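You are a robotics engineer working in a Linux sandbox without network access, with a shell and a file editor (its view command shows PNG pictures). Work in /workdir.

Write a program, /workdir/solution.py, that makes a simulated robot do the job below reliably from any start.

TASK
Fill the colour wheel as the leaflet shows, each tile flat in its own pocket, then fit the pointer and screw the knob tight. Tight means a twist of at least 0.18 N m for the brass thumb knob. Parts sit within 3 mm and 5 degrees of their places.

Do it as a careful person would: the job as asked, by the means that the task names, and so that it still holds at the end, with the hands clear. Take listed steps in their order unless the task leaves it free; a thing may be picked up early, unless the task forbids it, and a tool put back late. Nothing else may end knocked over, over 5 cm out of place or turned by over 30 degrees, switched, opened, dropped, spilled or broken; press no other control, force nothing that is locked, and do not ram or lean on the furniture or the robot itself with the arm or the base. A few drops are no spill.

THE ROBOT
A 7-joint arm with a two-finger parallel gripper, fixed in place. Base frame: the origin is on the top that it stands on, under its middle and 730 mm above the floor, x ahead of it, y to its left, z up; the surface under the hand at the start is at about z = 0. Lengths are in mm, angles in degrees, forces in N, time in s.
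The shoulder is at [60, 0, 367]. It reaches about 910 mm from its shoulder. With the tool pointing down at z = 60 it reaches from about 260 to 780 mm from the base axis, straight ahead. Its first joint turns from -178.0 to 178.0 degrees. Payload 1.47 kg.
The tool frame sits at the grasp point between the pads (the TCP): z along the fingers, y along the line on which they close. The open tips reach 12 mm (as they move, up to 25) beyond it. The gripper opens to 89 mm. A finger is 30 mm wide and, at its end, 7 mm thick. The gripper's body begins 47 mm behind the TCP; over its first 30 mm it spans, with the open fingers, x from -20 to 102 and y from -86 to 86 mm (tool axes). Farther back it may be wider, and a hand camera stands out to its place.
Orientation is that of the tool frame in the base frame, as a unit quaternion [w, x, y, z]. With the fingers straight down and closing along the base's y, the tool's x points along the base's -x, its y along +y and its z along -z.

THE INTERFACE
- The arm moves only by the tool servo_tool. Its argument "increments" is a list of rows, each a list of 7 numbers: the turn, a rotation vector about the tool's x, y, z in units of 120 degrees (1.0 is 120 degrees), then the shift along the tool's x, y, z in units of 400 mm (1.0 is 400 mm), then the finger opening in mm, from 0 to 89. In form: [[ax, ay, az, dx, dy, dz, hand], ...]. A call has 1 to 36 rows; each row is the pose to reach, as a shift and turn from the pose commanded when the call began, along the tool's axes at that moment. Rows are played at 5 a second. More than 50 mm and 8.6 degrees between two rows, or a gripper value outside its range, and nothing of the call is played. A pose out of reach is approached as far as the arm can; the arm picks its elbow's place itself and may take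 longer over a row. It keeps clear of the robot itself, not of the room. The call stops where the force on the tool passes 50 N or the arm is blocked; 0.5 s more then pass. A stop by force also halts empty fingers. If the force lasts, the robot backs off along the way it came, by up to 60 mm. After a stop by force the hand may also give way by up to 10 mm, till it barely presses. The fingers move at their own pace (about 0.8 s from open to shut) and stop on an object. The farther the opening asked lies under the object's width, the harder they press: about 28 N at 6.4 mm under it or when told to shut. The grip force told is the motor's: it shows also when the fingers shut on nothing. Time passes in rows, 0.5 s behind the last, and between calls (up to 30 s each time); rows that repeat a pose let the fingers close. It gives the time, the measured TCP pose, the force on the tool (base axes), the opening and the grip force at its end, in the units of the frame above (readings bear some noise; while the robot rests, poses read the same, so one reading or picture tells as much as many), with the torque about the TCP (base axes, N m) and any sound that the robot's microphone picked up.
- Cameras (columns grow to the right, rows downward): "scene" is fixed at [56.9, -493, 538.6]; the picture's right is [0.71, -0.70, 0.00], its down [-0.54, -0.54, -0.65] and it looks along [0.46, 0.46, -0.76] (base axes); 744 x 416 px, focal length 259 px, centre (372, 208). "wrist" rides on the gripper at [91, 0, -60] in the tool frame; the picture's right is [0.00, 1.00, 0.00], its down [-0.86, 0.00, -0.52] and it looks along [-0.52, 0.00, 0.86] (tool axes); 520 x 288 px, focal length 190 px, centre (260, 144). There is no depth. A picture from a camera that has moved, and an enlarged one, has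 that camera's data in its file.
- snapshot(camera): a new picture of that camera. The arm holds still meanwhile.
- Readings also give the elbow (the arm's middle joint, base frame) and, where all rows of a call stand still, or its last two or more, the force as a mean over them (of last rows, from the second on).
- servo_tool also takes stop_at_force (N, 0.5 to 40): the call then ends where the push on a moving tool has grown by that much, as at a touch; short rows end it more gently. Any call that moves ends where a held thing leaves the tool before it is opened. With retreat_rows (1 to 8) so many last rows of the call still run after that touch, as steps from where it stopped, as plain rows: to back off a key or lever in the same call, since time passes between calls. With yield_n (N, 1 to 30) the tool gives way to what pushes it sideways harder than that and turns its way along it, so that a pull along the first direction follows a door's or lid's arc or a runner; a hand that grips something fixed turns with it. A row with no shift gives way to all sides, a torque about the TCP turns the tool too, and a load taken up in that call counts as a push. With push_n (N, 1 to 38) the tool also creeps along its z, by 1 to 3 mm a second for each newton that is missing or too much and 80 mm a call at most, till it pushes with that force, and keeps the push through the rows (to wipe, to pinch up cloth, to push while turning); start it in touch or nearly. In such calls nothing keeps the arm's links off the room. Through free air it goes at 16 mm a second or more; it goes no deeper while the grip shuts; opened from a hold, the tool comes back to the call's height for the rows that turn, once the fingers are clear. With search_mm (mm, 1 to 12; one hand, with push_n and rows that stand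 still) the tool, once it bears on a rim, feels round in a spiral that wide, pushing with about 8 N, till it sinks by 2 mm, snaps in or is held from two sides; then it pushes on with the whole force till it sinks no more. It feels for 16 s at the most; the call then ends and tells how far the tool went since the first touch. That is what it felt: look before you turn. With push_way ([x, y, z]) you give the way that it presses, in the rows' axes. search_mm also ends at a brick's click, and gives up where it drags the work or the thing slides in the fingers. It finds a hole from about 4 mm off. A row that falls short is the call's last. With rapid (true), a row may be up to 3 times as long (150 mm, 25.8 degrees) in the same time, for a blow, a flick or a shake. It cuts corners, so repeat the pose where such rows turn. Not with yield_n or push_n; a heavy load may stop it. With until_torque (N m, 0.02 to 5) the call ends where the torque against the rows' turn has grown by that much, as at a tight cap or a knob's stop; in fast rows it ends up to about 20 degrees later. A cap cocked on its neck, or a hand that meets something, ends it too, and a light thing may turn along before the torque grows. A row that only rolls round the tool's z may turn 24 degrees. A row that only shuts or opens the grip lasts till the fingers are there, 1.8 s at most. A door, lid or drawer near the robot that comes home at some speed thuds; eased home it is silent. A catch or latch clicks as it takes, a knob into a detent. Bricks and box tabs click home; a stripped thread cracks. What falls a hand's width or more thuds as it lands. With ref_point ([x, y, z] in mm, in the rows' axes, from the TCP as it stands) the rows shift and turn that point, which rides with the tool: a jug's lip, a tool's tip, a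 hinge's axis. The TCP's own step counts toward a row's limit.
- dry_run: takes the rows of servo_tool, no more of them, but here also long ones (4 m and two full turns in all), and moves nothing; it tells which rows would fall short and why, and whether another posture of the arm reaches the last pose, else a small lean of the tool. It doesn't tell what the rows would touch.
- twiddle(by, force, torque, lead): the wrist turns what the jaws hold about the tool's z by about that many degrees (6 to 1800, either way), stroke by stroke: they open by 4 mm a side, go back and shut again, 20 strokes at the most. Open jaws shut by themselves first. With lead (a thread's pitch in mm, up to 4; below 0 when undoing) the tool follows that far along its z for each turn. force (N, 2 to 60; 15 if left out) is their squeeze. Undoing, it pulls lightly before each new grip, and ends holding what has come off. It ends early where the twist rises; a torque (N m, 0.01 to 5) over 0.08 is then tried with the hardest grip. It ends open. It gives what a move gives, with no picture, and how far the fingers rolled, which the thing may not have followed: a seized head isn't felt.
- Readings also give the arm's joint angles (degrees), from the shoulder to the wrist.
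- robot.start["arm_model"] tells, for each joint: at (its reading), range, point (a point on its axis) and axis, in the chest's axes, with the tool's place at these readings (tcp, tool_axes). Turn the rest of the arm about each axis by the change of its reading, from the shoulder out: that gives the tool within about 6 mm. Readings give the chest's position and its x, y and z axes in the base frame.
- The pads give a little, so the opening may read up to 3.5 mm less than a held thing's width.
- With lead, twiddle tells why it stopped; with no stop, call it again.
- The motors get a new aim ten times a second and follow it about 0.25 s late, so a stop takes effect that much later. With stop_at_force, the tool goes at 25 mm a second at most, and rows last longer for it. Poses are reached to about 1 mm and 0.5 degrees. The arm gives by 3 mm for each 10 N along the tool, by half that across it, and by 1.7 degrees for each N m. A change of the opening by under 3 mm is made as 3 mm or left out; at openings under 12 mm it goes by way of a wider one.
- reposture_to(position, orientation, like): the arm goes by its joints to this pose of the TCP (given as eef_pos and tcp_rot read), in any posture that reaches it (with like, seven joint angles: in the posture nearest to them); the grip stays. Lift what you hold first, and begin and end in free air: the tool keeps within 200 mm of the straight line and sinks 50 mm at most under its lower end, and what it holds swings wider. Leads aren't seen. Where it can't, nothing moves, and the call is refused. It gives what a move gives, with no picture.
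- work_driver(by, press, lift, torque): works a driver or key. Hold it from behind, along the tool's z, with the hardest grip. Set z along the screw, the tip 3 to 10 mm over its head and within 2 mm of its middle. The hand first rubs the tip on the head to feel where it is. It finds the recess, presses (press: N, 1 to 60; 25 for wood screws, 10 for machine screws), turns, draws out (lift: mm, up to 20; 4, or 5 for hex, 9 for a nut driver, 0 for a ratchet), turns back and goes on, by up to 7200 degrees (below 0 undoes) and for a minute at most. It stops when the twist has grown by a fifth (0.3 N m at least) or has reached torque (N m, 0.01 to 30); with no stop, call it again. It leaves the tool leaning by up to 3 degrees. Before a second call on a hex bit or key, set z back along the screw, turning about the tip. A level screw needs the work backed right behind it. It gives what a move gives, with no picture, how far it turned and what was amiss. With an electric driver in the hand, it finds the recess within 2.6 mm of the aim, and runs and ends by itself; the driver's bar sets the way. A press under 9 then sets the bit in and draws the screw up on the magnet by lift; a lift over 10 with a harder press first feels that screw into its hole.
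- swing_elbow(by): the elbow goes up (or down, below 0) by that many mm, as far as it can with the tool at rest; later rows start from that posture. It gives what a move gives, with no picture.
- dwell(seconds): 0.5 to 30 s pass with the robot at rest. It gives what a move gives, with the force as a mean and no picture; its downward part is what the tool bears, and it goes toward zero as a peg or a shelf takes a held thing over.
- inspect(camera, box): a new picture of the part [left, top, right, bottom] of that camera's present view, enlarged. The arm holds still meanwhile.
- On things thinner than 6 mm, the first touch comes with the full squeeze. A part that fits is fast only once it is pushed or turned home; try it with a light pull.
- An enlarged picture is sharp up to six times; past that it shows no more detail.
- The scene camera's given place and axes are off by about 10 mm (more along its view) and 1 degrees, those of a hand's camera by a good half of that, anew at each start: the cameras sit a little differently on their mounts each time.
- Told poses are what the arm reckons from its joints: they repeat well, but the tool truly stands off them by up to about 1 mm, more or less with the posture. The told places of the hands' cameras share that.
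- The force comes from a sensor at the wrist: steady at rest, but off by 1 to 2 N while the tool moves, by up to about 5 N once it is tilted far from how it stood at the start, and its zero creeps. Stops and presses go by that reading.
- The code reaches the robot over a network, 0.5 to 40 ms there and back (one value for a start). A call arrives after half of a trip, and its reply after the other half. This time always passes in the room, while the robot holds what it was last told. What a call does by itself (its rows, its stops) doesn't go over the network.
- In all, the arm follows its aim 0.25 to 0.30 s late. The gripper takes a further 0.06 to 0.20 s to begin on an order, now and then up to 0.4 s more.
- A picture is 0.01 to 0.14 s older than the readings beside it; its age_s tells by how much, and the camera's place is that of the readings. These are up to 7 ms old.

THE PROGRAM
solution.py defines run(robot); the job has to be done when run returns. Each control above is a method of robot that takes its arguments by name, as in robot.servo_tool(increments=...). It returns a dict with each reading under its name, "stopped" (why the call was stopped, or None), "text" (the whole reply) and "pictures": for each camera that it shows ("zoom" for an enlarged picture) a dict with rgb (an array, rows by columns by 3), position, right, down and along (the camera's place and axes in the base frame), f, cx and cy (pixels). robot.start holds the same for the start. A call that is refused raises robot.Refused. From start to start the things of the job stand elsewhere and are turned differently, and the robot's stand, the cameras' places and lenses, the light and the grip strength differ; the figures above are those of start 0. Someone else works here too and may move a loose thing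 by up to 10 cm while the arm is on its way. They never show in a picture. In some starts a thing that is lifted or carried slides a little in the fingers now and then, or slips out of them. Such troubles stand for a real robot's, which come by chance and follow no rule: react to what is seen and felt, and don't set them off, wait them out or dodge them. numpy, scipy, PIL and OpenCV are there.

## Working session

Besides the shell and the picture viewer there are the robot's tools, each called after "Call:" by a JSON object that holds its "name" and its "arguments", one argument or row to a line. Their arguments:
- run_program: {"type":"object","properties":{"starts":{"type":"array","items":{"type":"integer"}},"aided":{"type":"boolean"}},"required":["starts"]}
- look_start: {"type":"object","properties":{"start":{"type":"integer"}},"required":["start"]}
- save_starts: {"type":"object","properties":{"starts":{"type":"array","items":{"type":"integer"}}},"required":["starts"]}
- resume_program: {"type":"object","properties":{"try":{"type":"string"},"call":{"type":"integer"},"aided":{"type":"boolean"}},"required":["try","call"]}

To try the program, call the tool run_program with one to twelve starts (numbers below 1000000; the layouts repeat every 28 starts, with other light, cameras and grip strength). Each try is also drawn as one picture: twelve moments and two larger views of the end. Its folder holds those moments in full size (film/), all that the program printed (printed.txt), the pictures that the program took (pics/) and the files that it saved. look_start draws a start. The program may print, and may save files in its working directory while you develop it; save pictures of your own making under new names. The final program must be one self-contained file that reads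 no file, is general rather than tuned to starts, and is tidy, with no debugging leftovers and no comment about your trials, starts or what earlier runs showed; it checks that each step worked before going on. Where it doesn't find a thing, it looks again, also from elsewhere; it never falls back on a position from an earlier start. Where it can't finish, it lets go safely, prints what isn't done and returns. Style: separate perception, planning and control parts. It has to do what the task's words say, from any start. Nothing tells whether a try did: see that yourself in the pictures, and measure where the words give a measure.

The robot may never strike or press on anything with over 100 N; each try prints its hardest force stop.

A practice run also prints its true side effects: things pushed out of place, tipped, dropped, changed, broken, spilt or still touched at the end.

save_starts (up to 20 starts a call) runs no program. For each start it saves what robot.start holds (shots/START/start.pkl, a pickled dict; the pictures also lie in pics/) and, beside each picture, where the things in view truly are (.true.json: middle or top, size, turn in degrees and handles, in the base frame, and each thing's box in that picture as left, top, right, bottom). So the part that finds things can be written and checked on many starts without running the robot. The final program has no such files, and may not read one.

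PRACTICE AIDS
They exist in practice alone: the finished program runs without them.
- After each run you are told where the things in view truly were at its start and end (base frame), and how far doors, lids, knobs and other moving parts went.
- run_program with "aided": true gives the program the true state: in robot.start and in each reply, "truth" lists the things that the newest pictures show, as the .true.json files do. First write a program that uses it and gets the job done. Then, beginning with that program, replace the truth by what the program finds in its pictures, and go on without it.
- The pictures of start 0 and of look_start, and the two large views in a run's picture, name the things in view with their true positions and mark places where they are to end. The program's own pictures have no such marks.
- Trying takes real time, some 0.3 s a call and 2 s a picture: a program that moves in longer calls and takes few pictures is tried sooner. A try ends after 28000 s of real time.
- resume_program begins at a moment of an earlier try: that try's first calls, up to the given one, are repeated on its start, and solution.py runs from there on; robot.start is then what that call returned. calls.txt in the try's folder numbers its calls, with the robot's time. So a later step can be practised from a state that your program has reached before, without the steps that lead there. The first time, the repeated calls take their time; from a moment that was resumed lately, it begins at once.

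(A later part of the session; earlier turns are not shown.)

```bash
cd /workdir; cat dev/src/32_wheel.py dev/src/34_parts.py
```

```text
# ======================================================================================
# Perception: the wheel, the hand camera's mount, the mat and the leaflet
# ======================================================================================

def wheel_edges(eye, filled):
    """Samples on the edges of the white wall tops that can be seen from eye, in the wheel's frame."""
    samples = [sample_outline(ring(WHEEL_RADIUS, WALL_TOP, 120), 4.0)]
    for name in TILE_COLOURS:
        corners = apply(pocket_turn(name), pocket_outline(name)[::-1] + (0, 0, WALL_TOP))
        points, directions = sample_outline(corners, 4.0)
        clear = norm(points[:, None] - corners, axis=2).min(axis=1) > 1.5
        if name in filled:
            clear &= np.sum(np.cross(UP, directions) * unit(eye - points), axis=1) > -0.1
        samples.append((points[clear], directions[clear]))
    return tuple(np.vstack(part) for part in zip(*samples))


def wall_search(views, filled):
    images = [brightness(view) for view in views]

    def search(poses, reach):
        return [find_edges(view, image, wheel_edges(apply(inv(at), view.eye), filled), at, reach, 0.04)
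                for view, image, at in zip(views, images, poses)]

    return search


def refine_wheel(view, guess, filled, reaches, spread=(20, 20, 0.01, 0.01, 0.01, 10)):
    """The pose of the wheel near a guess, and the share of its edges that agree."""
    values, (share,) = fit_edges(wall_search([view], filled), lambda step: [guess @ nudge(step)],
                                 spread, reaches)
    return guess @ nudge(values), share


def find_wheel(view, filled=()):
    """Seeks the wheel anywhere in a view by its white rim and its yellow, red and blue pockets."""
    step = 3.0
    grid = level_grid(view.back_project(view.centre, MAT_TOP), 750, step, MAT_TOP + WALL_TOP)
    pixels = view.project(grid)
    shown = cv2.erode(view.shows(pixels).astype(np.uint8), np.ones((5, 5)))
    level = cv2.GaussianBlur(view.read(brightness(view), pixels), (0, 0), 1.0)
    offsets = level_grid((0, 0), 150, step, 0)[..., :2]
    rim = np.exp(-((norm(offsets, axis=2) - WHEEL_RADIUS) / 6) ** 2)[..., None] * -unit(offsets)
    votes = sum(cv2.filter2D(np.tanh(slope / 0.03) * shown, -1, rim[..., axis])
                for axis, slope in enumerate(np.gradient(level)))
    peaks = np.flatnonzero(votes == cv2.dilate(votes, np.ones((15, 15))))
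    spins = np.arange(0, 360, 2)
    wanted = unit(chroma(np.array([[230, 200, 40], [200, 45, 45], [40, 100, 210]], np.float32)))
    best, best_merit = None, 1.0
    for peak in peaks[np.argsort(-votes.flat[peaks])[:4]]:
        x, y, _ = grid.reshape(-1, 3)[peak]
        circles = [ring(DOT_CIRCLE + offset, MAT_TOP + WALL_TOP - 3, len(spins)) + (x, y, 0)
                   for offset in (-8, 0, 8)]
        colours = chroma(view.read(view.rgb, view.project(np.array(circles)))).mean(axis=0)
        likeness = np.clip(3 * colours @ wanted.T - 2 * norm(colours, axis=1)[:, None], 0, 0.4)
        score = sum(np.roll(likeness[:, dot], dot * len(spins) // 3) for dot in range(3))
        score = sum(np.roll(score, offset) * (5 - abs(offset)) for offset in range(-4, 5)) / 25
        if score.max() > 0.4:
            guess = shift(x, y, MAT_TOP) @ turn(z=spins[score.argmax()])
            wheel, share = refine_wheel(view, guess, filled, (14, 10, 7, 5, 3), (20, 20, 8, 1, 1, 10))
            if share + score.max() > best_merit:
                best, best_merit = wheel, share + score.max()
    return best


def calibrate_mount(views, guesses):
    """Finds how the hand camera truly sits, from views of the wheel taken in different poses.

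    Returns the correction to the camera's pose, the wheel's pose and the views' agreement.
    """
    wheel = laid_flat(guesses[-1], MAT_TOP)
    marks = ring(WHEEL_RADIUS, WALL_TOP, 6)

    def place(values):
        seen_from = inv(nudge(values[:6]))
        return [view.camera @ seen_from @ inv(view.camera) @ wheel @ level_nudge(values[6:])
                for view in views]

    def disagreement(values):
        return np.concatenate([view.project(apply(at, marks)) - view.project(apply(guess, marks))
                               for view, at, guess in zip(views, place(values), guesses)]).ravel()

    spread = (8, 8, 8, 1, 1, 1, 30, 30, 5)
    rough = solve(disagreement, np.zeros(9), spread, tolerance=2.0, rounds=15)
    values, shares = fit_edges(wall_search(views, ()), lambda step: place(rough + step),
                               spread, (8, 5, 3, 2, 1.5))
    values += rough
    return nudge(values[:6]), wheel @ level_nudge(values[6:]), shares


def woodiness(view):
    """Between 0 on grey things and 1 on the warm colour of the table."""
    colours = chroma(cv2.GaussianBlur(view.rgb, (0, 0), 0.7))
    warm = unit(np.array([0.45, 0.89], np.float32))
    return np.clip((3 * colours @ warm - 2 * norm(colours, axis=2)) / 0.25, 0, 1)


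def wood_map(views, images, points):
    """For each point: above zero where the views show the table there, below where they do not."""
    shown = [view.shows(view.project(points)) for view in views]
    total = sum((view.read(image, view.project(points)) - 0.4) * seen
                for view, image, seen in zip(views, images, shown))
    return total / np.maximum(np.sum(shown, axis=0, dtype=np.float32), 1)


def border_search(views, images, border):
    return lambda poses, reach: [find_edges(view, image, border, at, reach, 0.15)
                                 for view, image, at in zip(views, images, poses)]


def find_mat(views, wheel):
    """The pose of the mat's top, with x along it and y towards its far side."""
    step, half_width = 10.0, 700
    images = [woodiness(view) for view in views]
    wood = wood_map(views, images, level_grid(wheel[:2, 3], half_width, step, MAT_TOP))
    size, middle = np.round(np.array(MAT_SIZE[::-1]) / step).astype(int), half_width / step
    best, best_score = None, -np.inf
    for spin in np.arange(0, 180, 3):
        turned = cv2.warpAffine(wood, cv2.getRotationMatrix2D((middle, middle), -spin, 1), wood.shape)
        inside, around = (cv2.boxFilter(turned, -1, tuple(size + band), normalize=False)
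                          for band in (0, 8))
        score = (around - 2 * inside)[int(middle) - 20:int(middle) + 21, int(middle) - 10:int(middle) + 11]
        if score.max() > best_score:
            row, column = np.unravel_index(score.argmax(), score.shape)
            best_score = score.max()
            best = shift(*wheel[:2, 3], MAT_TOP) @ turn(z=spin) @ shift((row - 20) * step, (column - 10) * step)
    if best[:2, 1] @ best[:2, 3] < 0:
        best = best @ turn(z=180)
    border = sample_outline(box_corners((-0.5, 0.5), (-0.5, 0.5), (0,))[[0, 1, 3, 2]] * (*MAT_SIZE, 0), 8.0)
    values, _ = fit_edges(border_search(views, images, border),
                          lambda trial: [best @ level_nudge(trial)] * len(views), (30, 30, 5), (30, 15, 8))
    return best @ level_nudge(values)


def find_leaflet(views, mat):
    """The pose of the middle of the leaflet's lower edge, or None if it is not seen clearly."""
    images = [woodiness(view) for view in views]
    half, lean = LEAFLET_SIZE[0] / 2, shift(z=LEAFLET_FOOT) @ turn(x=LEAFLET_LEAN)
    corners = np.array([(half, 70, 0), (half, 0, 0), (-half, 0, 0), (-half, 70, 0)], float)
    border = sample_edges(corners[:-1], corners[1:], 5.0)
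    foot = mat @ shift(0, MAT_SIZE[1] / 2 + 25, -MAT_TOP)
    strip = apply(foot @ lean, level_grid((0, 510), 500, 5.0, 0)[:, :8])
    wood = wood_map(views, images, strip).mean(axis=1)
    window = np.r_[np.ones(8), -np.ones(int(LEAFLET_SIZE[0] / 5) + 1), np.ones(8)]
    foot = foot @ shift(5.0 * np.convolve(wood, window, "same").argmax() - 500)
    values, shares = fit_edges(border_search(views, images, border),
                               lambda step: [foot @ level_nudge(step) @ lean] * len(views),
                               (20, 20, 5), (30, 20, 12, 8, 6))
    return foot @ level_nudge(values) @ lean if max(shares) > 0.6 else None


# ======================================================================================
# Perception: the loose parts
# ======================================================================================

COMPASS = ring(1.0, count=32)[:, :2]


class Palette:
    """Tells colours apart in the light at hand, by taking the mat for grey."""

    def __init__(self, views, mat):
        self.mat = mat
        spots = level_grid((0, 0), 420, 12, 0).reshape(-1, 3)
        spots = apply(mat, spots[np.abs(spots[:, 1]) < MAT_SIZE[1] / 2 - 15])[None]
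        seen = np.vstack([view.read(view.rgb, view.project(spots))[view.shows(view.project(spots))]
                          for view in views]) + 1
        darker = seen[seen.min(axis=1) < np.percentile(seen.min(axis=1), 55)]
        self.gains = 1 / np.median(darker / darker.mean(axis=1, keepdims=True), axis=0)

    def colours(self, view, blur=0.8):
        return chroma(cv2.GaussianBlur(view.rgb, (0, 0), blur) * self.gains)

    def wood(self, view, colours):
        """The colour that the table has in this view."""
        usual = np.array([0.11, 0.29], np.float32)
        pixels = np.dstack(np.meshgrid(*(np.arange(0, size, 4) for size in colours.shape[1::-1])))
        beyond = (np.abs(apply(inv(self.mat), view.back_project(pixels, 0))[..., :2])
                  - np.array(MAT_SIZE) / 2).max(axis=2)
        picked = colours[::4, ::4][(beyond > 10) & (beyond < 200)]
        picked = picked[norm(picked - usual, axis=1) < 0.09]
        return np.median(picked, axis=0) if len(picked) > 200 else None


def off_paint(name, colours):
    """How far colours lie off a tile's hue, and how strong they are beside its paint."""
    paint = chroma(np.array(TILE_COLOURS[name], np.float32))
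    return colours @ unit(paint[::-1] * (-1, 1)), colours @ paint / (paint @ paint)


def colour_misfit(name, colour):
    """How unlike a tile's paint a colour is; gloss may make it paler, but keeps its hue."""
    sideways, strength = off_paint(name, colour)
    return float(np.hypot(sideways / 0.02, np.log(max(strength, 0.01)) / 0.25))


def brassiness(colours, wood):
    """Positive where the colour is a deeper or greener yellow than the table's."""
    deeper = (colours - (0.0, 0.17) if wood is None else colours - wood) @ unit(np.array([-0.35, 1.0]))
    return np.minimum(deeper - 0.055, colours[..., 1] - 0.8 * np.abs(colours[..., 0]))


def darkness(view):
    return -np.log(view.rgb.max(axis=2) + 12)


def mask_of(name, view, colours, wood, leeway):
    """Where a view has the look of this part, and the areas in square mm that it may cover."""
    if name == "pointer":
        dark = cv2.morphologyEx(cv2.GaussianBlur(darkness(view), (0, 0), 0.7), cv2.MORPH_TOPHAT,
                                np.ones_like(view.disc(36)))
        return ((dark > 0.3) & (colours @ (0.6, 0.8) < 0.13)).astype(np.uint8), (1200, 7000)
    if name == "knob":
        mask = cv2.morphologyEx((brassiness(colours, wood) > 0).astype(np.uint8), cv2.MORPH_CLOSE, view.disc(3))
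        cv2.drawContours(mask, cv2.findContours(mask, cv2.RETR_EXTERNAL, cv2.CHAIN_APPROX_NONE)[0], -1, 1, -1)
        return cv2.morphologyEx(mask, cv2.MORPH_OPEN, view.disc(5)), (350, 1600)
    sideways, strength = off_paint(name, colours)
    mask = (np.abs(sideways) < leeway * (0.04 if is_tint(name) else 0.06)) & (strength > 0.5) & (strength < 2)
    if wood is not None:
        mask &= norm(colours - wood, axis=2) > 0.04
    mask = cv2.morphologyEx(mask.astype(np.uint8), cv2.MORPH_CLOSE, np.ones((3, 3)))
    return cv2.morphologyEx(mask, cv2.MORPH_OPEN, view.disc(3, least=5)), (600, 7000)


@dataclass
class Blob:
    """A patch of a view that may be a part."""
    view: View
    outline: np.ndarray
    colour: np.ndarray
    place: np.ndarray

    def extents(self):
        """How far the patch reaches in each direction, and where nothing hides its end."""
        reach = self.outline @ COMPASS.T
        ends = self.outline[reach.argmax(axis=0)]
        return reach.max(axis=0), self.view.shows(ends[:, None] + 2.5 * COMPASS[::4]).all(axis=1)


def find_blobs(names, view, palette, wheel):
    """Yields the name and the patch for all that looks like one of these parts and shows well.

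    What a glossy tile mirrors shifts its hue, so each is also sought with more leeway.
    """
    colours = palette.colours(view)
    wood = palette.wood(view, colours)
    leeways = [(name, 1.0) for name in names] + [(name, 2.0) for name in names if name in TILE_COLOURS]
    for name, leeway in leeways:
        mask, (least, most) = mask_of(name, view, colours, wood, leeway)
        for contour in cv2.findContours(mask & view.free, cv2.RETR_EXTERNAL, cv2.CHAIN_APPROX_NONE)[0]:
            hull = cv2.convexHull(contour)[:, 0].astype(float)
            ground = view.back_project(hull, MAT_TOP + WALL_TOP + 4)
            if norm(ground.mean(axis=0)[:2] - wheel[:2, 3]) > RIM_INSIDE:
                ground = view.back_project(hull, MAT_TOP + 6)
            if least < cv2.contourArea(ground[:, :2].astype(np.float32)) < most:
                inside = cv2.drawContours(np.zeros_like(mask), [contour], 0, 1, -1) & mask
                blob = Blob(view, hull, np.median(colours[inside > 0], axis=0),
                            (ground.min(axis=0) + ground.max(axis=0)) / 2)
                if blob.extents()[1].mean() > 0.6:
                    yield name, blob


def lying_turns(tilts, spins):
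    """Orientations with each of the tilts in all directions, and each of the spins."""
    axes = [axis for tilt in tilts for axis in ring(tilt, count=12 if tilt % 180 else 1)]
    return np.array([turn(*axis) @ turn(z=spin) for axis in axes for spin in spins])


# The ways that parts may lie, each with how far its tilt may stray from level.
UPRIGHT_TILE = lying_turns((0, 20), range(0, 360, 10)), 15
TOPPLED_TILE = lying_turns((55, 90, 125, 147, 180), range(0, 360, 15)), 120
LYING = {"pointer": (lying_turns((0,), range(0, 180, 6)), 3), "knob": (lying_turns((0, 20, 40, 60, 90, 180), (0,)), 90)}


def fit_outline(name, blobs, count, toppled=False):
    """Poses at which a part fills the outlines of its patches, each with its misfit in mm."""
    turns, tilt_spread = LYING.get(name, TOPPLED_TILE if toppled else UPRIGHT_TILE)
    corners = np.vstack(convex_pieces(name))
    middle = (corners.min(axis=0) + corners.max(axis=0)) / 2
    anchor = np.mean([blob.place for blob in blobs], axis=0)
    extents = [blob.extents() for blob in blobs]

    def misses(points):
        return [((blob.view.project(points) @ COMPASS[clear].T).max(axis=-2) - reach[clear])
                * blob.view.pixel_size(blob.place) for blob, (reach, clear) in zip(blobs, extents)]

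    def cost(errors, axis):
        return np.log1p(errors ** 2).mean(axis=-1) + 0.03 * (angle_between(axis, UP) / tilt_spread) ** 2

    def refine(orientation):
        def placed(values):
            return shift(*anchor) @ nudge(values) @ orientation @ shift(*-middle)

        def residuals(values):
            return np.concatenate(misses(apply(placed(values), corners)))

        values = solve(residuals, np.zeros(6), (30, 30, 6 * len(blobs) ** 2, tilt_spread, tilt_spread, 20), 1.5)
        return placed(values), float(np.sqrt(np.expm1(cost(residuals(values), placed(values)[:3, 2]))))

    rough = misses((corners - middle) @ turns[:, :3, :3].transpose(0, 2, 1) + anchor)
    centred = [errors - errors @ COMPASS[clear] @ np.linalg.pinv(COMPASS[clear])
               for errors, (_, clear) in zip(rough, extents)]
    likeliest = np.argsort(cost(np.hstack(centred), turns[:, :3, 2]))[:count]
    return sorted((refine(turns[index]) for index in likeliest), key=lambda result: result[1])


@dataclass
class Sighting:
    """A part as one view shows it; the lower the doubt, the better shape and colour match."""
    name: str
    blob: Blob
    pose: np.ndarray
    doubt: float


def blade_contrast(view, placed):
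    """How much darker the pointer's middle line is than what lies on either side; a shadow's is not."""
    lines = view.project(apply(placed, [[(x, y, 3) for x in range(-60, 61, 10)] for y in (0, -24, 24)]))
    levels = [np.median(row[shown]) for row, shown in zip(view.read(darkness(view), lines), view.shows(lines))
              if shown.any()]
    return levels[0] - max(levels[1:]) if len(levels) == 3 else 0.0


def best_outline(name, blob, dropped):
    """The pose and the misfit that suit a patch best; a tile that was dropped may have toppled."""
    fits = fit_outline(name, [blob], 3)
    if dropped and name in TILE_COLOURS:
        fits += fit_outline(name, [blob], 4, toppled=True)
    return min(fits, key=lambda fit: fit[1])


def sight_parts(names, view, palette, wheel, accepts, dropped):
    """The sightings of these parts in a view, among the patches that the given function accepts."""
    sightings = []
    for name, blob in find_blobs(names, view, palette, wheel):
        colour_doubt = colour_misfit(name, blob.colour) if name in TILE_COLOURS else 0.0
        if colour_doubt < 4.5 and accepts(name, blob):
            placed, misfit = best_outline(name, blob, name in dropped)
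            allowed = (1.5 if name == "pointer" else 0.6) + 0.25 * view.pixel_size(blob.place)
            hidden = 1 - blob.extents()[1].mean()
            doubt = 0.6 * colour_doubt + misfit / allowed + 3 * hidden
            if (misfit < 2.5 * allowed and -15 < placed[2, 3] < 95
                    and (name != "pointer" or blade_contrast(view, placed) > 0.28)):
                sightings.append(Sighting(name, blob, placed, doubt))
    return sightings


def best_blob_near(name, view, palette, wheel, place, dropped):
    """Of the patches about this place, the one that has most nearly the part's shape, or None."""
    near = [blob for _, blob in find_blobs([name], view, palette, wheel) if norm(blob.place - place) < 40]
    return min(near, key=lambda blob: best_outline(name, blob, dropped)[1], default=None)


def assign_parts(names, sightings):
    """Shares the sighted things out among the parts, one each; gives each part's best sighting."""
    things = []
    for sighting in sorted(sightings, key=lambda sighting: sighting.doubt):
        if sighting.name in names:
            same = [thing for thing in things if norm(thing[0].blob.place - sighting.blob.place) < 24]
            if same:
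                same[0].append(sighting)
            else:
                things.append([sighting])
    unseen = 5.0
    doubts = [[min((s.doubt for s in thing if s.name == name), default=unseen) for thing in things]
              for name in names]
    doubts = np.minimum(np.reshape(doubts, (len(names), len(things))), unseen)
    return {names[row]: next(s for s in things[column] if s.name == names[row])
            for row, column in zip(*linear_sum_assignment(doubts)) if doubts[row, column] < unseen}
```

```bash
cd /workdir; cat dev/src/36_close.py dev/src/45_site.py dev/src/50_control.py; cat dev/trace.py dev/logshim.py dev/logs.py
```

```text
def least_agreement(name):
    """The share of its outline at which a part counts as seen; the pointer's shadow blurs much of it."""
    return 0.45 if name == "pointer" else 0.6


def silhouette(pieces, view, placed):
    """Samples on the outline that convex pieces show in a view, in their own frame."""
    samples = []
    for corners in pieces:
        pixels = view.project(apply(placed, corners)).astype(np.float32)
        hull = cv2.convexHull(pixels, clockwise=True, returnPoints=False)[:, 0]
        points, directions = sample_outline(corners[hull], 1.5)
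        others = view.cover([other for other in pieces if other is not corners], placed)
        hidden = view.read(cv2.dilate(others, np.ones((5, 5))), view.project(apply(placed, points))[None])[0]
        samples.append((points[hidden == 0], directions[hidden == 0]))
    return tuple(np.vstack(part) for part in zip(*samples))


def likeness(name, view, palette, placed):
    """An image that is higher on this part than on what lies around it."""
    if name == "pointer":
        return 0.6 * darkness(view)
    colours = palette.colours(view, blur=0.5)
    if name == "knob":
        return 4 * brassiness(colours, palette.wood(view, colours))
    inside = colours[view.cover(convex_pieces(name), placed) & view.free > 0]
    if len(inside) < 50:
        raise Setback(f"the {name} is out of sight")
    paint = np.median(inside, axis=0)
    if colour_misfit(name, paint) > 5:
        paint = chroma(np.array(TILE_COLOURS[name], np.float32))
    return -np.minimum(norm(colours - paint, axis=2) / min(norm(paint), 0.35), 1.1) ** 2


def fit_part(name, views, palette, place, spread, reaches, pieces=None):
    """Fits the parameters of place, which gives a part's pose, to its outline in close views.

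    Views from different postures disagree by about a millimetre, so each may shift the part a little.
    """
    count = len(spread)
    slack = [1.0 if len(views) > 1 else 0.01] * 3 * len(views)
    start = place(np.zeros(count))
    images = [likeness(name, view, palette, start) for view in views]
    paints = [view.rgb if name == "pointer" else opponents(view.rgb * palette.gains) for view in views]
    pieces = pieces or convex_pieces(name)

    def search(poses, reach):
        return [find_edges(view, image, silhouette(pieces, view, at), at, reach, 0.08).centred(paint)
                for view, image, paint, at in zip(views, images, paints, poses)]

    def place_in_views(values):
        common = place(values[:count])
        return [shift(*offset) @ common for offset in values[count:].reshape(-1, 3)]

    values, shares = fit_edges(search, place_in_views, [*spread, *slack], reaches)
    return place(values[:count]), np.mean(shares)


def refine_lying(name, views, palette, guess, spread=(5, 5, 5, 10, 10, 10)):
    """The pose of a part near a guess, and the share of its outline that agrees."""
    middle = shift(z=handle_of(name).height / 2)
    return fit_part(name, views, palette, lambda step: guess @ middle @ nudge(step) @ inv(middle),
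                    spread, (5, 3, 2, 1.2))


def shows_wrong_face(name, view, placed):
    """Whether a view shows the other face of a part than it would at this pose.

    A tile has fine print on its front only, and the knob its dark bore underneath only.
    """
    facing = angle_between(placed[:3, 2], view.eye - placed[:3, 3])
    if name == "pointer" or (90 if name == "knob" else 60) < facing < 120:
        return False
    if name == "knob":
        levels = np.log(cv2.GaussianBlur(view.rgb[..., 1], (0, 0), 1.0) + 5)
        pits = cv2.morphologyEx(levels, cv2.MORPH_BLACKHAT, view.disc(9)) > 1.25
        inside = cv2.erode(view.cover(convex_pieces(name), placed), view.disc(5)) & view.free
        return pits[inside > 0].any() == (facing < 90)
    face = plate_outline(name, 3.0) + (0, 0, TILE_THICKNESS * (facing < 90))
    grey = view.rgb.mean(axis=2).astype(np.uint8)
    plain = cv2.medianBlur(grey, len(view.disc(8))).astype(float)
    marks = (np.abs(grey - plain) > 6 + 0.15 * plain)[view.cover([face], placed) & view.free > 0]
    return (marks.sum() > 0.012 * len(marks)) != (facing < 90)


def distinct(name, poses):
    """The poses that are turned differently from all before them."""
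    axes = [placed[:3, 2:3] if name == "knob" else placed[:3, :3] for placed in poses]
    return [placed for index, placed in enumerate(poses)
            if all(np.abs(axes[index] - other).max() > 0.2 for other in axes[:index])]


def measure_part(name, blobs, palette):
    """The pose that best explains a part's patches in views from several sides, and its agreement."""
    views = [blob.view for blob in blobs]

    def best_from(guesses):
        fits = [refine_lying(name, views, palette, guess) for guess in distinct(name, guesses)[:6]]
        fits = [(placed, share - 0.4 * np.mean([shows_wrong_face(name, view, placed) for view in views]))
                for placed, share in fits]
        return max(fits, key=lambda fit: fit[1] - min(tilt_of(fit[0]), 90) / 1000)

    part, share = best_from([guess for guess, _ in fit_outline(name, blobs, 50 if name == "knob" else 8)])
    if name == "pointer" or (share >= 0.8 and tilt_of(part) <= 25):
        return part, share
    if name == "knob":
        on_its_head = shift(*apply(part, (0, 0, KNOB_HEIGHT / 2))) @ turn(x=180) @ shift(z=-KNOB_HEIGHT / 2)
        return best_from([on_its_head, part])
    flipped = part @ shift(z=TILE_THICKNESS) @ turn(x=180)
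    return best_from([part, flipped] + [guess for guess, _ in fit_outline(name, blobs, 24, toppled=True)])


def refine_seated(name, view, palette, seat):
    """The pose of a part near its seat; of a tile, only what stands above the walls is matched."""
    pieces = convex_pieces(name)
    if name in TILE_COLOURS:
        pieces[0][:, 2] = np.maximum(pieces[0][:, 2], WALL_TOP - POCKET_FLOOR - 0.5)
    return fit_part(name, [view], palette, lambda step: seat @ nudge(step),
                    (2, 2, 0.5, 1, 1, 4), (4, 2, 1.2), pieces)


def refine_held(name, view, palette, held, looseness=1.0):
    """The pose in the tool frame of a part that may have slid or swung between the pads."""
    pinch = shift(*apply(held, (0, 0, handle_of(name).height)))

    def place(step):
        return view.tool @ pinch @ shift(*step[:3]) @ turn(y=step[3]) @ inv(pinch) @ held @ turn(z=step[4])

    spread = (1.0 * looseness, 0.3, 0.15 * looseness ** 2, 0.5 * looseness ** 2, 3 * looseness)
    placed, share = fit_part(name, [view], palette, place, spread, (3 * looseness, 2 * looseness, 2, 1.2))
    return inv(view.tool) @ placed, share


class Site:
    """What is known of the things on the table, and the solids that they put in the way."""

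    def __init__(self, wheel, mat):
        self.wheel, self.mat = wheel, mat
        self.leaflet = self.palette = None
        self.fitted, self.dropped, self.sightings, self.pointer_rests = [], [], [], []

    def unfitted(self):
        return [name for name in PARTS if name not in self.fitted]

    def loose(self):
        return assign_parts(self.unfitted(), self.sightings)

    def solids(self, without=None):
        solids = [TABLE, *ROBOT_STAND, *wheel_solids(self.wheel), *mat_solids(self.mat),
                  leaflet_solid(self.leaflet, self.mat), *self.pointer_rests]
        for name in self.fitted:
            solids += part_solids(name, self.wheel @ seat_of(name))
        for name, sighting in self.loose().items():
            if name != without:
                placed = shift(*sighting.blob.place[:2], MAT_TOP) @ turn(z=bearing(sighting.pose[:, 0]))
                solids += part_solids(name, placed, doubt=6.0)
        return solids

    def is_open_to(self, view, place):
        """Whether a loose part could lie at this place and be seen there from above."""
        x, y, _ = apply(inv(self.mat), place)
        sight = view.eye - place
        line = place + sight * np.linspace(0, 0.8, 40)[:, None]
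        return (abs(x) < MAT_SIZE[0] / 2 + 200 and abs(y + 50) < MAT_SIZE[1] / 2 + 200
                and norm(place[:2]) > 125 and place[0] > min(0, 100 - abs(place[1]) * 0.8)
                and angle_between(sight, UP) < 58 and sight_room(place, unit(sight)[None])[0] > 0
                and leaflet_solid(self.leaflet, self.mat).distance(line).min() > -5)

    def accepts(self, name, blob):
        """Whether a patch can be this loose part, and is not a tile that is already in the wheel."""
        taken = [*self.fitted, "yellow"] if name == "knob" else self.fitted
        seats = [apply(self.wheel @ seat_of(other), (5, 0, TILE_THICKNESS)) for other in taken
                 if other in TILE_COLOURS and name != "pointer" and colour_misfit(other, blob.colour) < 6]
        middle = blob.view.project(blob.place)
        return self.is_open_to(blob.view, blob.place) and all(
            norm(blob.view.back_project(middle, seat[2]) - seat) > 20 for seat in seats)

    def note(self, view):
        """Replaces what was known of the patch of table that a view shows well by what it shows now."""
        def shown(place):
            around = view.project(place + ring(45.0, count=8))
            return view.shows(around[None]).all() and self.is_open_to(view, place)

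        self.sightings = [sighting for sighting in self.sightings if not shown(sighting.blob.place)]
        self.sightings += sight_parts(self.unfitted(), view, self.palette, self.wheel, self.accepts, self.dropped)

    def forget(self, place):
        self.sightings = [sighting for sighting in self.sightings if norm((sighting.blob.place - place)[:2]) > 30]


# ======================================================================================
# Control
# ======================================================================================

GIVE = 0.3                 # how far the arm gives for each newton along the tool


class Hand:
    """Moves the tool, works the fingers and takes pictures."""

    def __init__(self, robot, arm):
        self.robot, self.arm = robot, arm
        self.read(robot.start)
        self.aim, self.asked_opening, self.stalled = self.tool, self.opening, None
        self.lens = robot.start["pictures"]["wrist"]
        self.told_mount = inv(self.tool) @ camera_pose(self.lens)
        self.mount_error = np.eye(4)

    @property
    def mount(self):
        return self.told_mount @ self.mount_error

    @property
    def twist(self):
        """How far the upper arm and the wrist are turned away from the plain posture."""
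        plain = self.arm.inverse(self.tool[None])[0][0]
        return max(abs(self.joints - plain) * (0, 0, 1, 0, 0.6, 0.6, 0.5))

    def read(self, reply):
        rotation = Rotation.from_quat(np.roll(reply["tcp_rot"], -1))
        self.tool = pose(rotation.as_matrix(), reply["eef_pos"])
        self.opening, self.joints = reply["opening"], np.array(reply["joint angles"])
        self.force, self.torque = np.array(reply["wrist_force"]), np.array(reply["wrist_torque"])
        return reply

    def rows(self, poses):
        steps = [difference(self.aim, target) for target in poses]
        return [[*(step[3:] / 120).tolist(), *(step[:3] / 400).tolist(), float(self.asked_opening)]
                for step in steps]

    def play(self, poses, **options):
        """Plays the poses as rows, in as many calls as needed; returns why it stopped, if it did."""
        while poses:
            near = itertools.takewhile(lambda target: apart(self.aim, target)[1] < 160, poses[:36])
            count = len(list(near))
            reply = self.read(self.robot.servo_tool(increments=self.rows(poses[:count]), **options))
            self.aim, poses = poses[count - 1], poses[count:]
            distance, angle = apart(self.aim, self.tool)
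            if reply["stopped"] or distance > 4 or angle > 2.5:
                self.aim = self.tool
                return reply["stopped"] or "fell short"
        self.aim = self.aim @ nudge(0.25 * difference(self.aim, self.tool))
        return None

    def follow(self, poses, opening=None):
        """Moves through free air and comes to rest."""
        self.asked_opening = self.asked_opening if opening is None else opening
        self.stalled = self.play(poses + poses[-1:])
        if self.stalled:
            raise Setback(f"a move ended early: {self.stalled}")

    def move(self, goal, opening=None):
        self.follow(steps_between(self.aim, goal), opening)

    def feel(self, goal, speed=20.0, force=4.0):
        """Moves towards the goal at so many mm a second; returns whether something was touched."""
        return self.play(steps_between(self.aim, goal, longest=speed / 5), stop_at_force=force) is not None

    def set_opening(self, opening):
        self.asked_opening = opening
        self.play([self.aim] * 3)

    def settle(self, rise=0.3):
        """Draws back by this much along the fingers and takes the pose reached as the new aim."""
        self.read(self.robot.servo_tool(increments=self.rows([self.aim @ shift(z=-rise)] * 3)))
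        self.aim = self.tool

    def withdraw(self, distance, opening=None):
        """Draws back along the fingers as far as the arm can."""
        self.asked_opening = self.asked_opening if opening is None else opening
        self.play(steps_between(self.aim, self.aim @ shift(z=-distance)))

    def press(self, radius, force=6.0):
        """Pushes a load down, feeling round on a circle of this radius; returns how far it sank."""
        height = self.tool[2, 3]
        circle = [self.aim @ shift(*point) for point in ring(radius, count=int(8 * radius) + 2, last=360)]
        self.read(self.robot.servo_tool(increments=self.rows([self.aim, *circle, self.aim]), push_n=force))
        self.settle(GIVE * force)
        return height - self.tool[2, 3]

    def twiddle(self, angle, torque):
        """Turns a knob stroke by stroke until it resists with this torque; returns whether it does."""
        reply = self.read(self.robot.twiddle(by=angle, force=20, torque=torque, lead=THREAD_PITCH))
        self.asked_opening = self.opening
        self.settle()
        return "rose to the torque" in reply["text"]

    def straighten(self, goal=None):
        """Brings the arm into its plain elbow-up posture, with the tool at goal or where it is."""
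        goal = self.tool if goal is None else goal
        joints = self.arm.inverse(goal[None])[0][0]
        try:
            reply = self.read(self.robot.reposture_to(
                position=goal[:3, 3].tolist(), like=joints.tolist(),
                orientation=np.roll(Rotation.from_matrix(goal[:3, :3]).as_quat(), 1).tolist()))
        except self.robot.Refused:
            return
        self.aim = self.tool if reply["stopped"] else goal

    def look(self, target=None, height=None):
        """A view from the hand camera, enlarged to show this many mm about the target if given."""
        if target is None:
            picture = self.robot.snapshot(camera="wrist")["pictures"]["wrist"]
        else:
            lens = self.lens
            size = np.array(lens["rgb"].shape[1::-1])
            local = apply(inv(self.tool @ self.mount), target)
            middle = lens["f"] * local[:2] / local[2] + (lens["cx"], lens["cy"])
            half = size / 2 * np.clip(lens["f"] * height / local[2] / size[1], 1 / 6, 1)
            middle = np.clip(middle, half, size - half)
            box = np.round(np.r_[middle - half, middle + half]).astype(int).tolist()
            picture = self.robot.inspect(camera="wrist", box=box)["pictures"]["zoom"]
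        return View(picture, self.tool @ self.mount, self.tool, self.opening)

    def look_from_scene(self):
        picture = self.robot.snapshot(camera="scene")["pictures"]["scene"]
        return View(picture, camera_pose(picture))


_T=[]
def _tr(*a):
    t=[r.get('time_s') for n,k,r in PROXY.log if 'time_s' in r][-1]
    _T.append(f'{len(PROXY.log)-1} t{t:.0f} '+' '.join(np.array2string(x,precision=2,suppress_small=True) if isinstance(x,np.ndarray) else f'{x:.2f}' if isinstance(x,float) else str(x) for x in a))
    open('trace.txt','a').write(_T[-1]+'\n')
_print=print
def print(*a):
    _print(len(PROXY.log)-1,*a); _tr('PRINT',*a)
def _wrap(name,show,cls=None):
    f=getattr(cls,name) if cls else globals()[name]
    def g(*a,**k):
        r=f(*a,**k)
        try: show(r,*a,**k)
        except Exception as e: _tr('trace error',name,repr(e))
        return r
    if cls: setattr(cls,name,g)
    else: globals()[name]=g
def _note(kind,**k): NOTES.append(dict(kind=kind,call=len(PROXY.log)-1,**k))
_wrap('calibrate_mount',lambda r,*a:(_tr('mount',difference(np.eye(4),r[0]),np.array(r[2])),_note('mount',mount_error=r[0],wheel=r[1])))
_wrap('measure_part',lambda r,n,b,p:(_tr('measure',n,len(b),r[0][:3,3],'yaw',float(bearing(r[0][:,0])),'tilt',float(tilt_of(r[0])),float(r[1])),_note('measure',name=n,pose=r[0],share=r[1])))
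_wrap('refine_lying',lambda r,n,v,p,g,*a:a and (_tr(' pre',difference(g,r[0]),float(r[1])),_note('pre',name=n,pose=r[0],guess=g,share=r[1])))
_wrap('refine_held',lambda r,n,v,p,g,looseness=1:(_tr(' held',looseness,difference(g,r[0]),float(r[1])),_note('held',name=n,pose=v.tool@r[0],held=r[0],guess=g,share=r[1])))
_wrap('refine_seated',lambda r,n,v,p,g:(_tr(' seated',n,difference(g,r[0]),float(r[1])),_note('seated',name=n,pose=r[0],guess=g,share=r[1])))
_wrap('refine_wheel',lambda r,v,g,f,re,*a:re[0]!=14 and (_tr(' wheel',difference(g,r[0]),float(r[1])),_note('wheel',pose=r[0],guess=g,share=r[1],fitted=list(f))))
_wrap('choose_grip',lambda r,s,n,p,*a:_tr(' grip',n,'w',float(r[0].width),'swing',r[0].swing[0],'pitch',float(180-tilt_of(r[0].pose)),s.arm.to_polar((p@r[0].pose)[None])[0].round(),'STAGE' if r[1] is None else s.arm.to_polar((r[1]@r[0].pose)[None])[0].round()),Planner)
_wrap('let_go',lambda r,s:_tr(' let go'),Job)
_wrap('touch_down',lambda r,s:_tr(' touch',s.load.name,difference(r@s.load.seat,s.hand.tool@s.load.held),s.hand.opening),Job)
_wrap('survey',lambda r,s:(_tr('survey',{n:round(float(x.doubt),1) for n,x in s.site.loose().items()}),_note('site',mat=s.site.mat,leaflet=s.site.leaflet,gains=s.site.palette.gains)),Job)
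def _ck(job,name):
    import pickle,io
    class P(pickle.Pickler):
        def persistent_id(s,o):
            if o is PROXY: return 'robot'
            if isinstance(o,np.ndarray) and o.ndim==3 and o.size>100000 and o.dtype==np.float32: return 'rgb'
            if isinstance(o,type) and o.__name__ in globals() and globals()[o.__name__] is o and o.__module__==Job.__module__: return 'cls '+o.__name__
        def reducer_override(s,o):
            if not isinstance(o,type) and type(o).__module__==Job.__module__ and hasattr(o,'__dict__') and not callable(o): return (object.__new__,(type(o),),o.__dict__)
            return NotImplemented
    import gzip
    with gzip.open(f'ck_{len(PROXY.log)-1}_{name.replace(" ","_")}.pkl','wb',1) as f: P(f).dump(job)
def _unck(path,robot):
    import pickle,gzip
    class U(pickle.Unpickler):
        def persistent_load(s,p): return robot if p=='robot' else None if p=='rgb' else globals()[p[4:]]
    return U(gzip.open(path,'rb')).load()
def _pre(name,cls,label):
    f=getattr(cls,name)
    def g(s,*a,**k):
        try: _ck(s,label(s,*a))
        except Exception as e: _tr('ck error',repr(e))
        return f(s,*a,**k)
    setattr(cls,name,g)
_pre('fit',Job,lambda s,n:n)
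_pre('start_thread',Job,lambda s:'thread')
_pre('tighten',Job,lambda s:'tighten')
_wrap('press',lambda r,s,*a,**k:_tr(' press',a[0],float(r)),Hand)
_wrap('twiddle',lambda r,s,*a:_tr(' twiddle',r,s.tool[:3,3],float(180-tilt_of(s.tool)),PROXY.log[-2][2]['stopped'],[l for l in PROXY.log[-2][2]['text'].split('\n') if ':' not in l or 'roll' in l or 'sound' in l]),Hand)
_wrap('untwist',lambda r,s,*a:_tr(' untwist',s.hand.joints),Job)
_wrap('review',lambda r,s,*a:_tr('review unfitted',s.site.unfitted()),Job)
_wrap('fit',lambda r,s,n:_tr('FITTED',n),Job)
_wrap('choose_rest',lambda r,s,l,*a:_tr(' rest',r[:3,3],'tilt',float(tilt_of(r)),s.arm.to_polar((r@inv(l.held))[None])[0].round()),Planner)
_wrap('pick',lambda r,s,n:_tr(' picked',s.hand.opening,s.hand.force),Job)
import pickle as _pk, time as _tm, traceback as _tb
class _Abort(BaseException): pass
LIMIT_S,LIMIT_CALLS=globals().get('LIMIT_S',2600),1300
class _Proxy:
    def __init__(s, r):
        s.r=r; s.Refused=r.Refused; s.start=r.start; s.log=[]; s.keep('start',{},r.start); s.t0=_tm.time(); s.s0=r.start['time_s']
    def keep(s,name,kw,rep):
        rep=dict(rep)
        if 'pictures' in rep and rep['pictures']:
            rep['pictures']={k:{**p,'rgb':cv2.imencode('.png',p['rgb'])[1]} for k,p in rep['pictures'].items()}
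        s.log.append((name,kw,rep))
    def __getattr__(s,name):
        def call(**kw):
            if _tm.time()-s.t0>LIMIT_S*2 or len(s.log)>LIMIT_CALLS: raise _Abort()
            try: rep=getattr(s.r,name)(**kw)
            except s.r.Refused as e:
                s.log.append((name,kw,{'refused':str(e)})); print('REFUSED',name,str(e)[:200]); raise
            s.keep(name,kw,rep)
            if rep.get('time_s',0)-s.s0>LIMIT_S: raise _Abort()
            return rep
        return call
_run=run
NOTES=[]
def run(robot):
    global PROXY
    PROXY=p=_Proxy(robot); t=_tm.time()
    try: _run(p)
    except _Abort: print('ABORT by watchdog')
    except Exception: print(_tb.format_exc())
    finally:
        _pk.dump(p.log,open('log.pkl','wb')); _pk.dump(NOTES,open('notes.pkl','wb'))
        print('calls',len(p.log),'real',round(_tm.time()-t),'cpu',round(_tm.process_time()))
import pickle,glob,sys,json,re
sys.path.insert(0,'/workdir/dev')
from sol import *
np.set_printoptions(precision=2,suppress=True,linewidth=170)
def load(run):
    d=glob.glob(f'/workdir/runs/*{run}')[-1] if not run.startswith('/') else run
    L=pickle.load(open(d+'/log.pkl','rb'));N=pickle.load(open(d+'/notes.pkl','rb'))
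    for n,k,r in L:
        for p in (r.get('pictures') or {}).values(): p['rgb']=cv2.imdecode(p['rgb'],1)
    return L,N
def tool_of(r): return pose(Rotation.from_quat(np.roll(r['tcp_rot'],-1)).as_matrix(),r['eef_pos'])
def views_of(L,err,tm=None):
    st=L[0][2];tm=inv(tool_of(st))@camera_pose(st['pictures']['wrist']) if tm is None else tm;out={};op=89
    for i,(n,k,r) in enumerate(L):
        op=r.get('opening',op)
        if 'eef_pos' in r: T=tool_of(r)
        if i and r.get('pictures'):
            p=list(r['pictures'].values())[0];c=camera_pose(p)
            out[i]=View(p,c) if k.get('camera')=='scene' else View(p,T@tm@err,T,op)
    return out
def bgr(v,sc=1):
    im=v.rgb[...,::-1].astype('u1').copy()
    return im if sc==1 else cv2.resize(im,None,fx=sc,fy=sc,interpolation=cv2.INTER_CUBIC)
def mont(ims,cols,f='/workdir/dev/a.png'):
    h,w=ims[0].shape[:2];ims=[cv2.resize(i if i.ndim==3 else cv2.cvtColor(i,cv2.COLOR_GRAY2BGR),(w,h),interpolation=cv2.INTER_AREA) for i in ims]
    while len(ims)%cols: ims.append(np.zeros_like(ims[0]))
    cv2.imwrite(f,np.vstack([np.hstack(ims[i:i+cols]) for i in range(0,len(ims),cols)]))
def truth(s):
    T={}
    for c in ('scene','wrist'):
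        for t in json.load(open(f'/workdir/shots/{s%28}/pics/000_{c}.true.json'))['things']: T[t['name'].removesuffix(' tile')]=t
    return T
def dots(im,v,P,col=(0,255,0),sc=1,r=0.8):
    for u in (v.project(P)+.5)*sc-.5:
        if abs(u).max()<1e4: cv2.circle(im,(int(u[0]*16),int(u[1]*16)),int(r*16),col,-1,cv2.LINE_AA,4)
    return im
def full(run):
    L,N=load(run);err=[n for n in N if n['kind']=='mount'][-1]['mount_error'];V=views_of(L,err);s=[n for n in N if n['kind']=='site'][-1]
    pal=Palette.__new__(Palette);pal.mat=s['mat'];pal.gains=s['gains'];return L,N,V,pal
def recal(run):
    L,N,V,pal=full(run);V=views_of(L,np.eye(4));views=[V[i] for i in sorted(V) if V[i].tool is not None][:5]
    e,w,s=calibrate_mount(views,[find_wheel(v) for v in views]);return L,N,views_of(L,e),pal
def crop(v,marks,centre,half,size=390,sc=5):
    im=bgr(v,sc);im=(255*(im/255.)**0.7).astype('u1')
    for P,col in marks: dots(im,v,P,col,sc,r=1.6*half/24/v.pixel_size(centre)/6+0.4)
    u=(v.project(centre)+.5)*sc;h=int(half/v.pixel_size(centre)*sc)
    return cv2.resize(cv2.getRectSubPix(im,(2*h,2*h),tuple(u)),(size,size),interpolation=cv2.INTER_AREA)
def sil(name,v,at): return apply(at,silhouette(convex_pieces(name),v,at)[0])
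```

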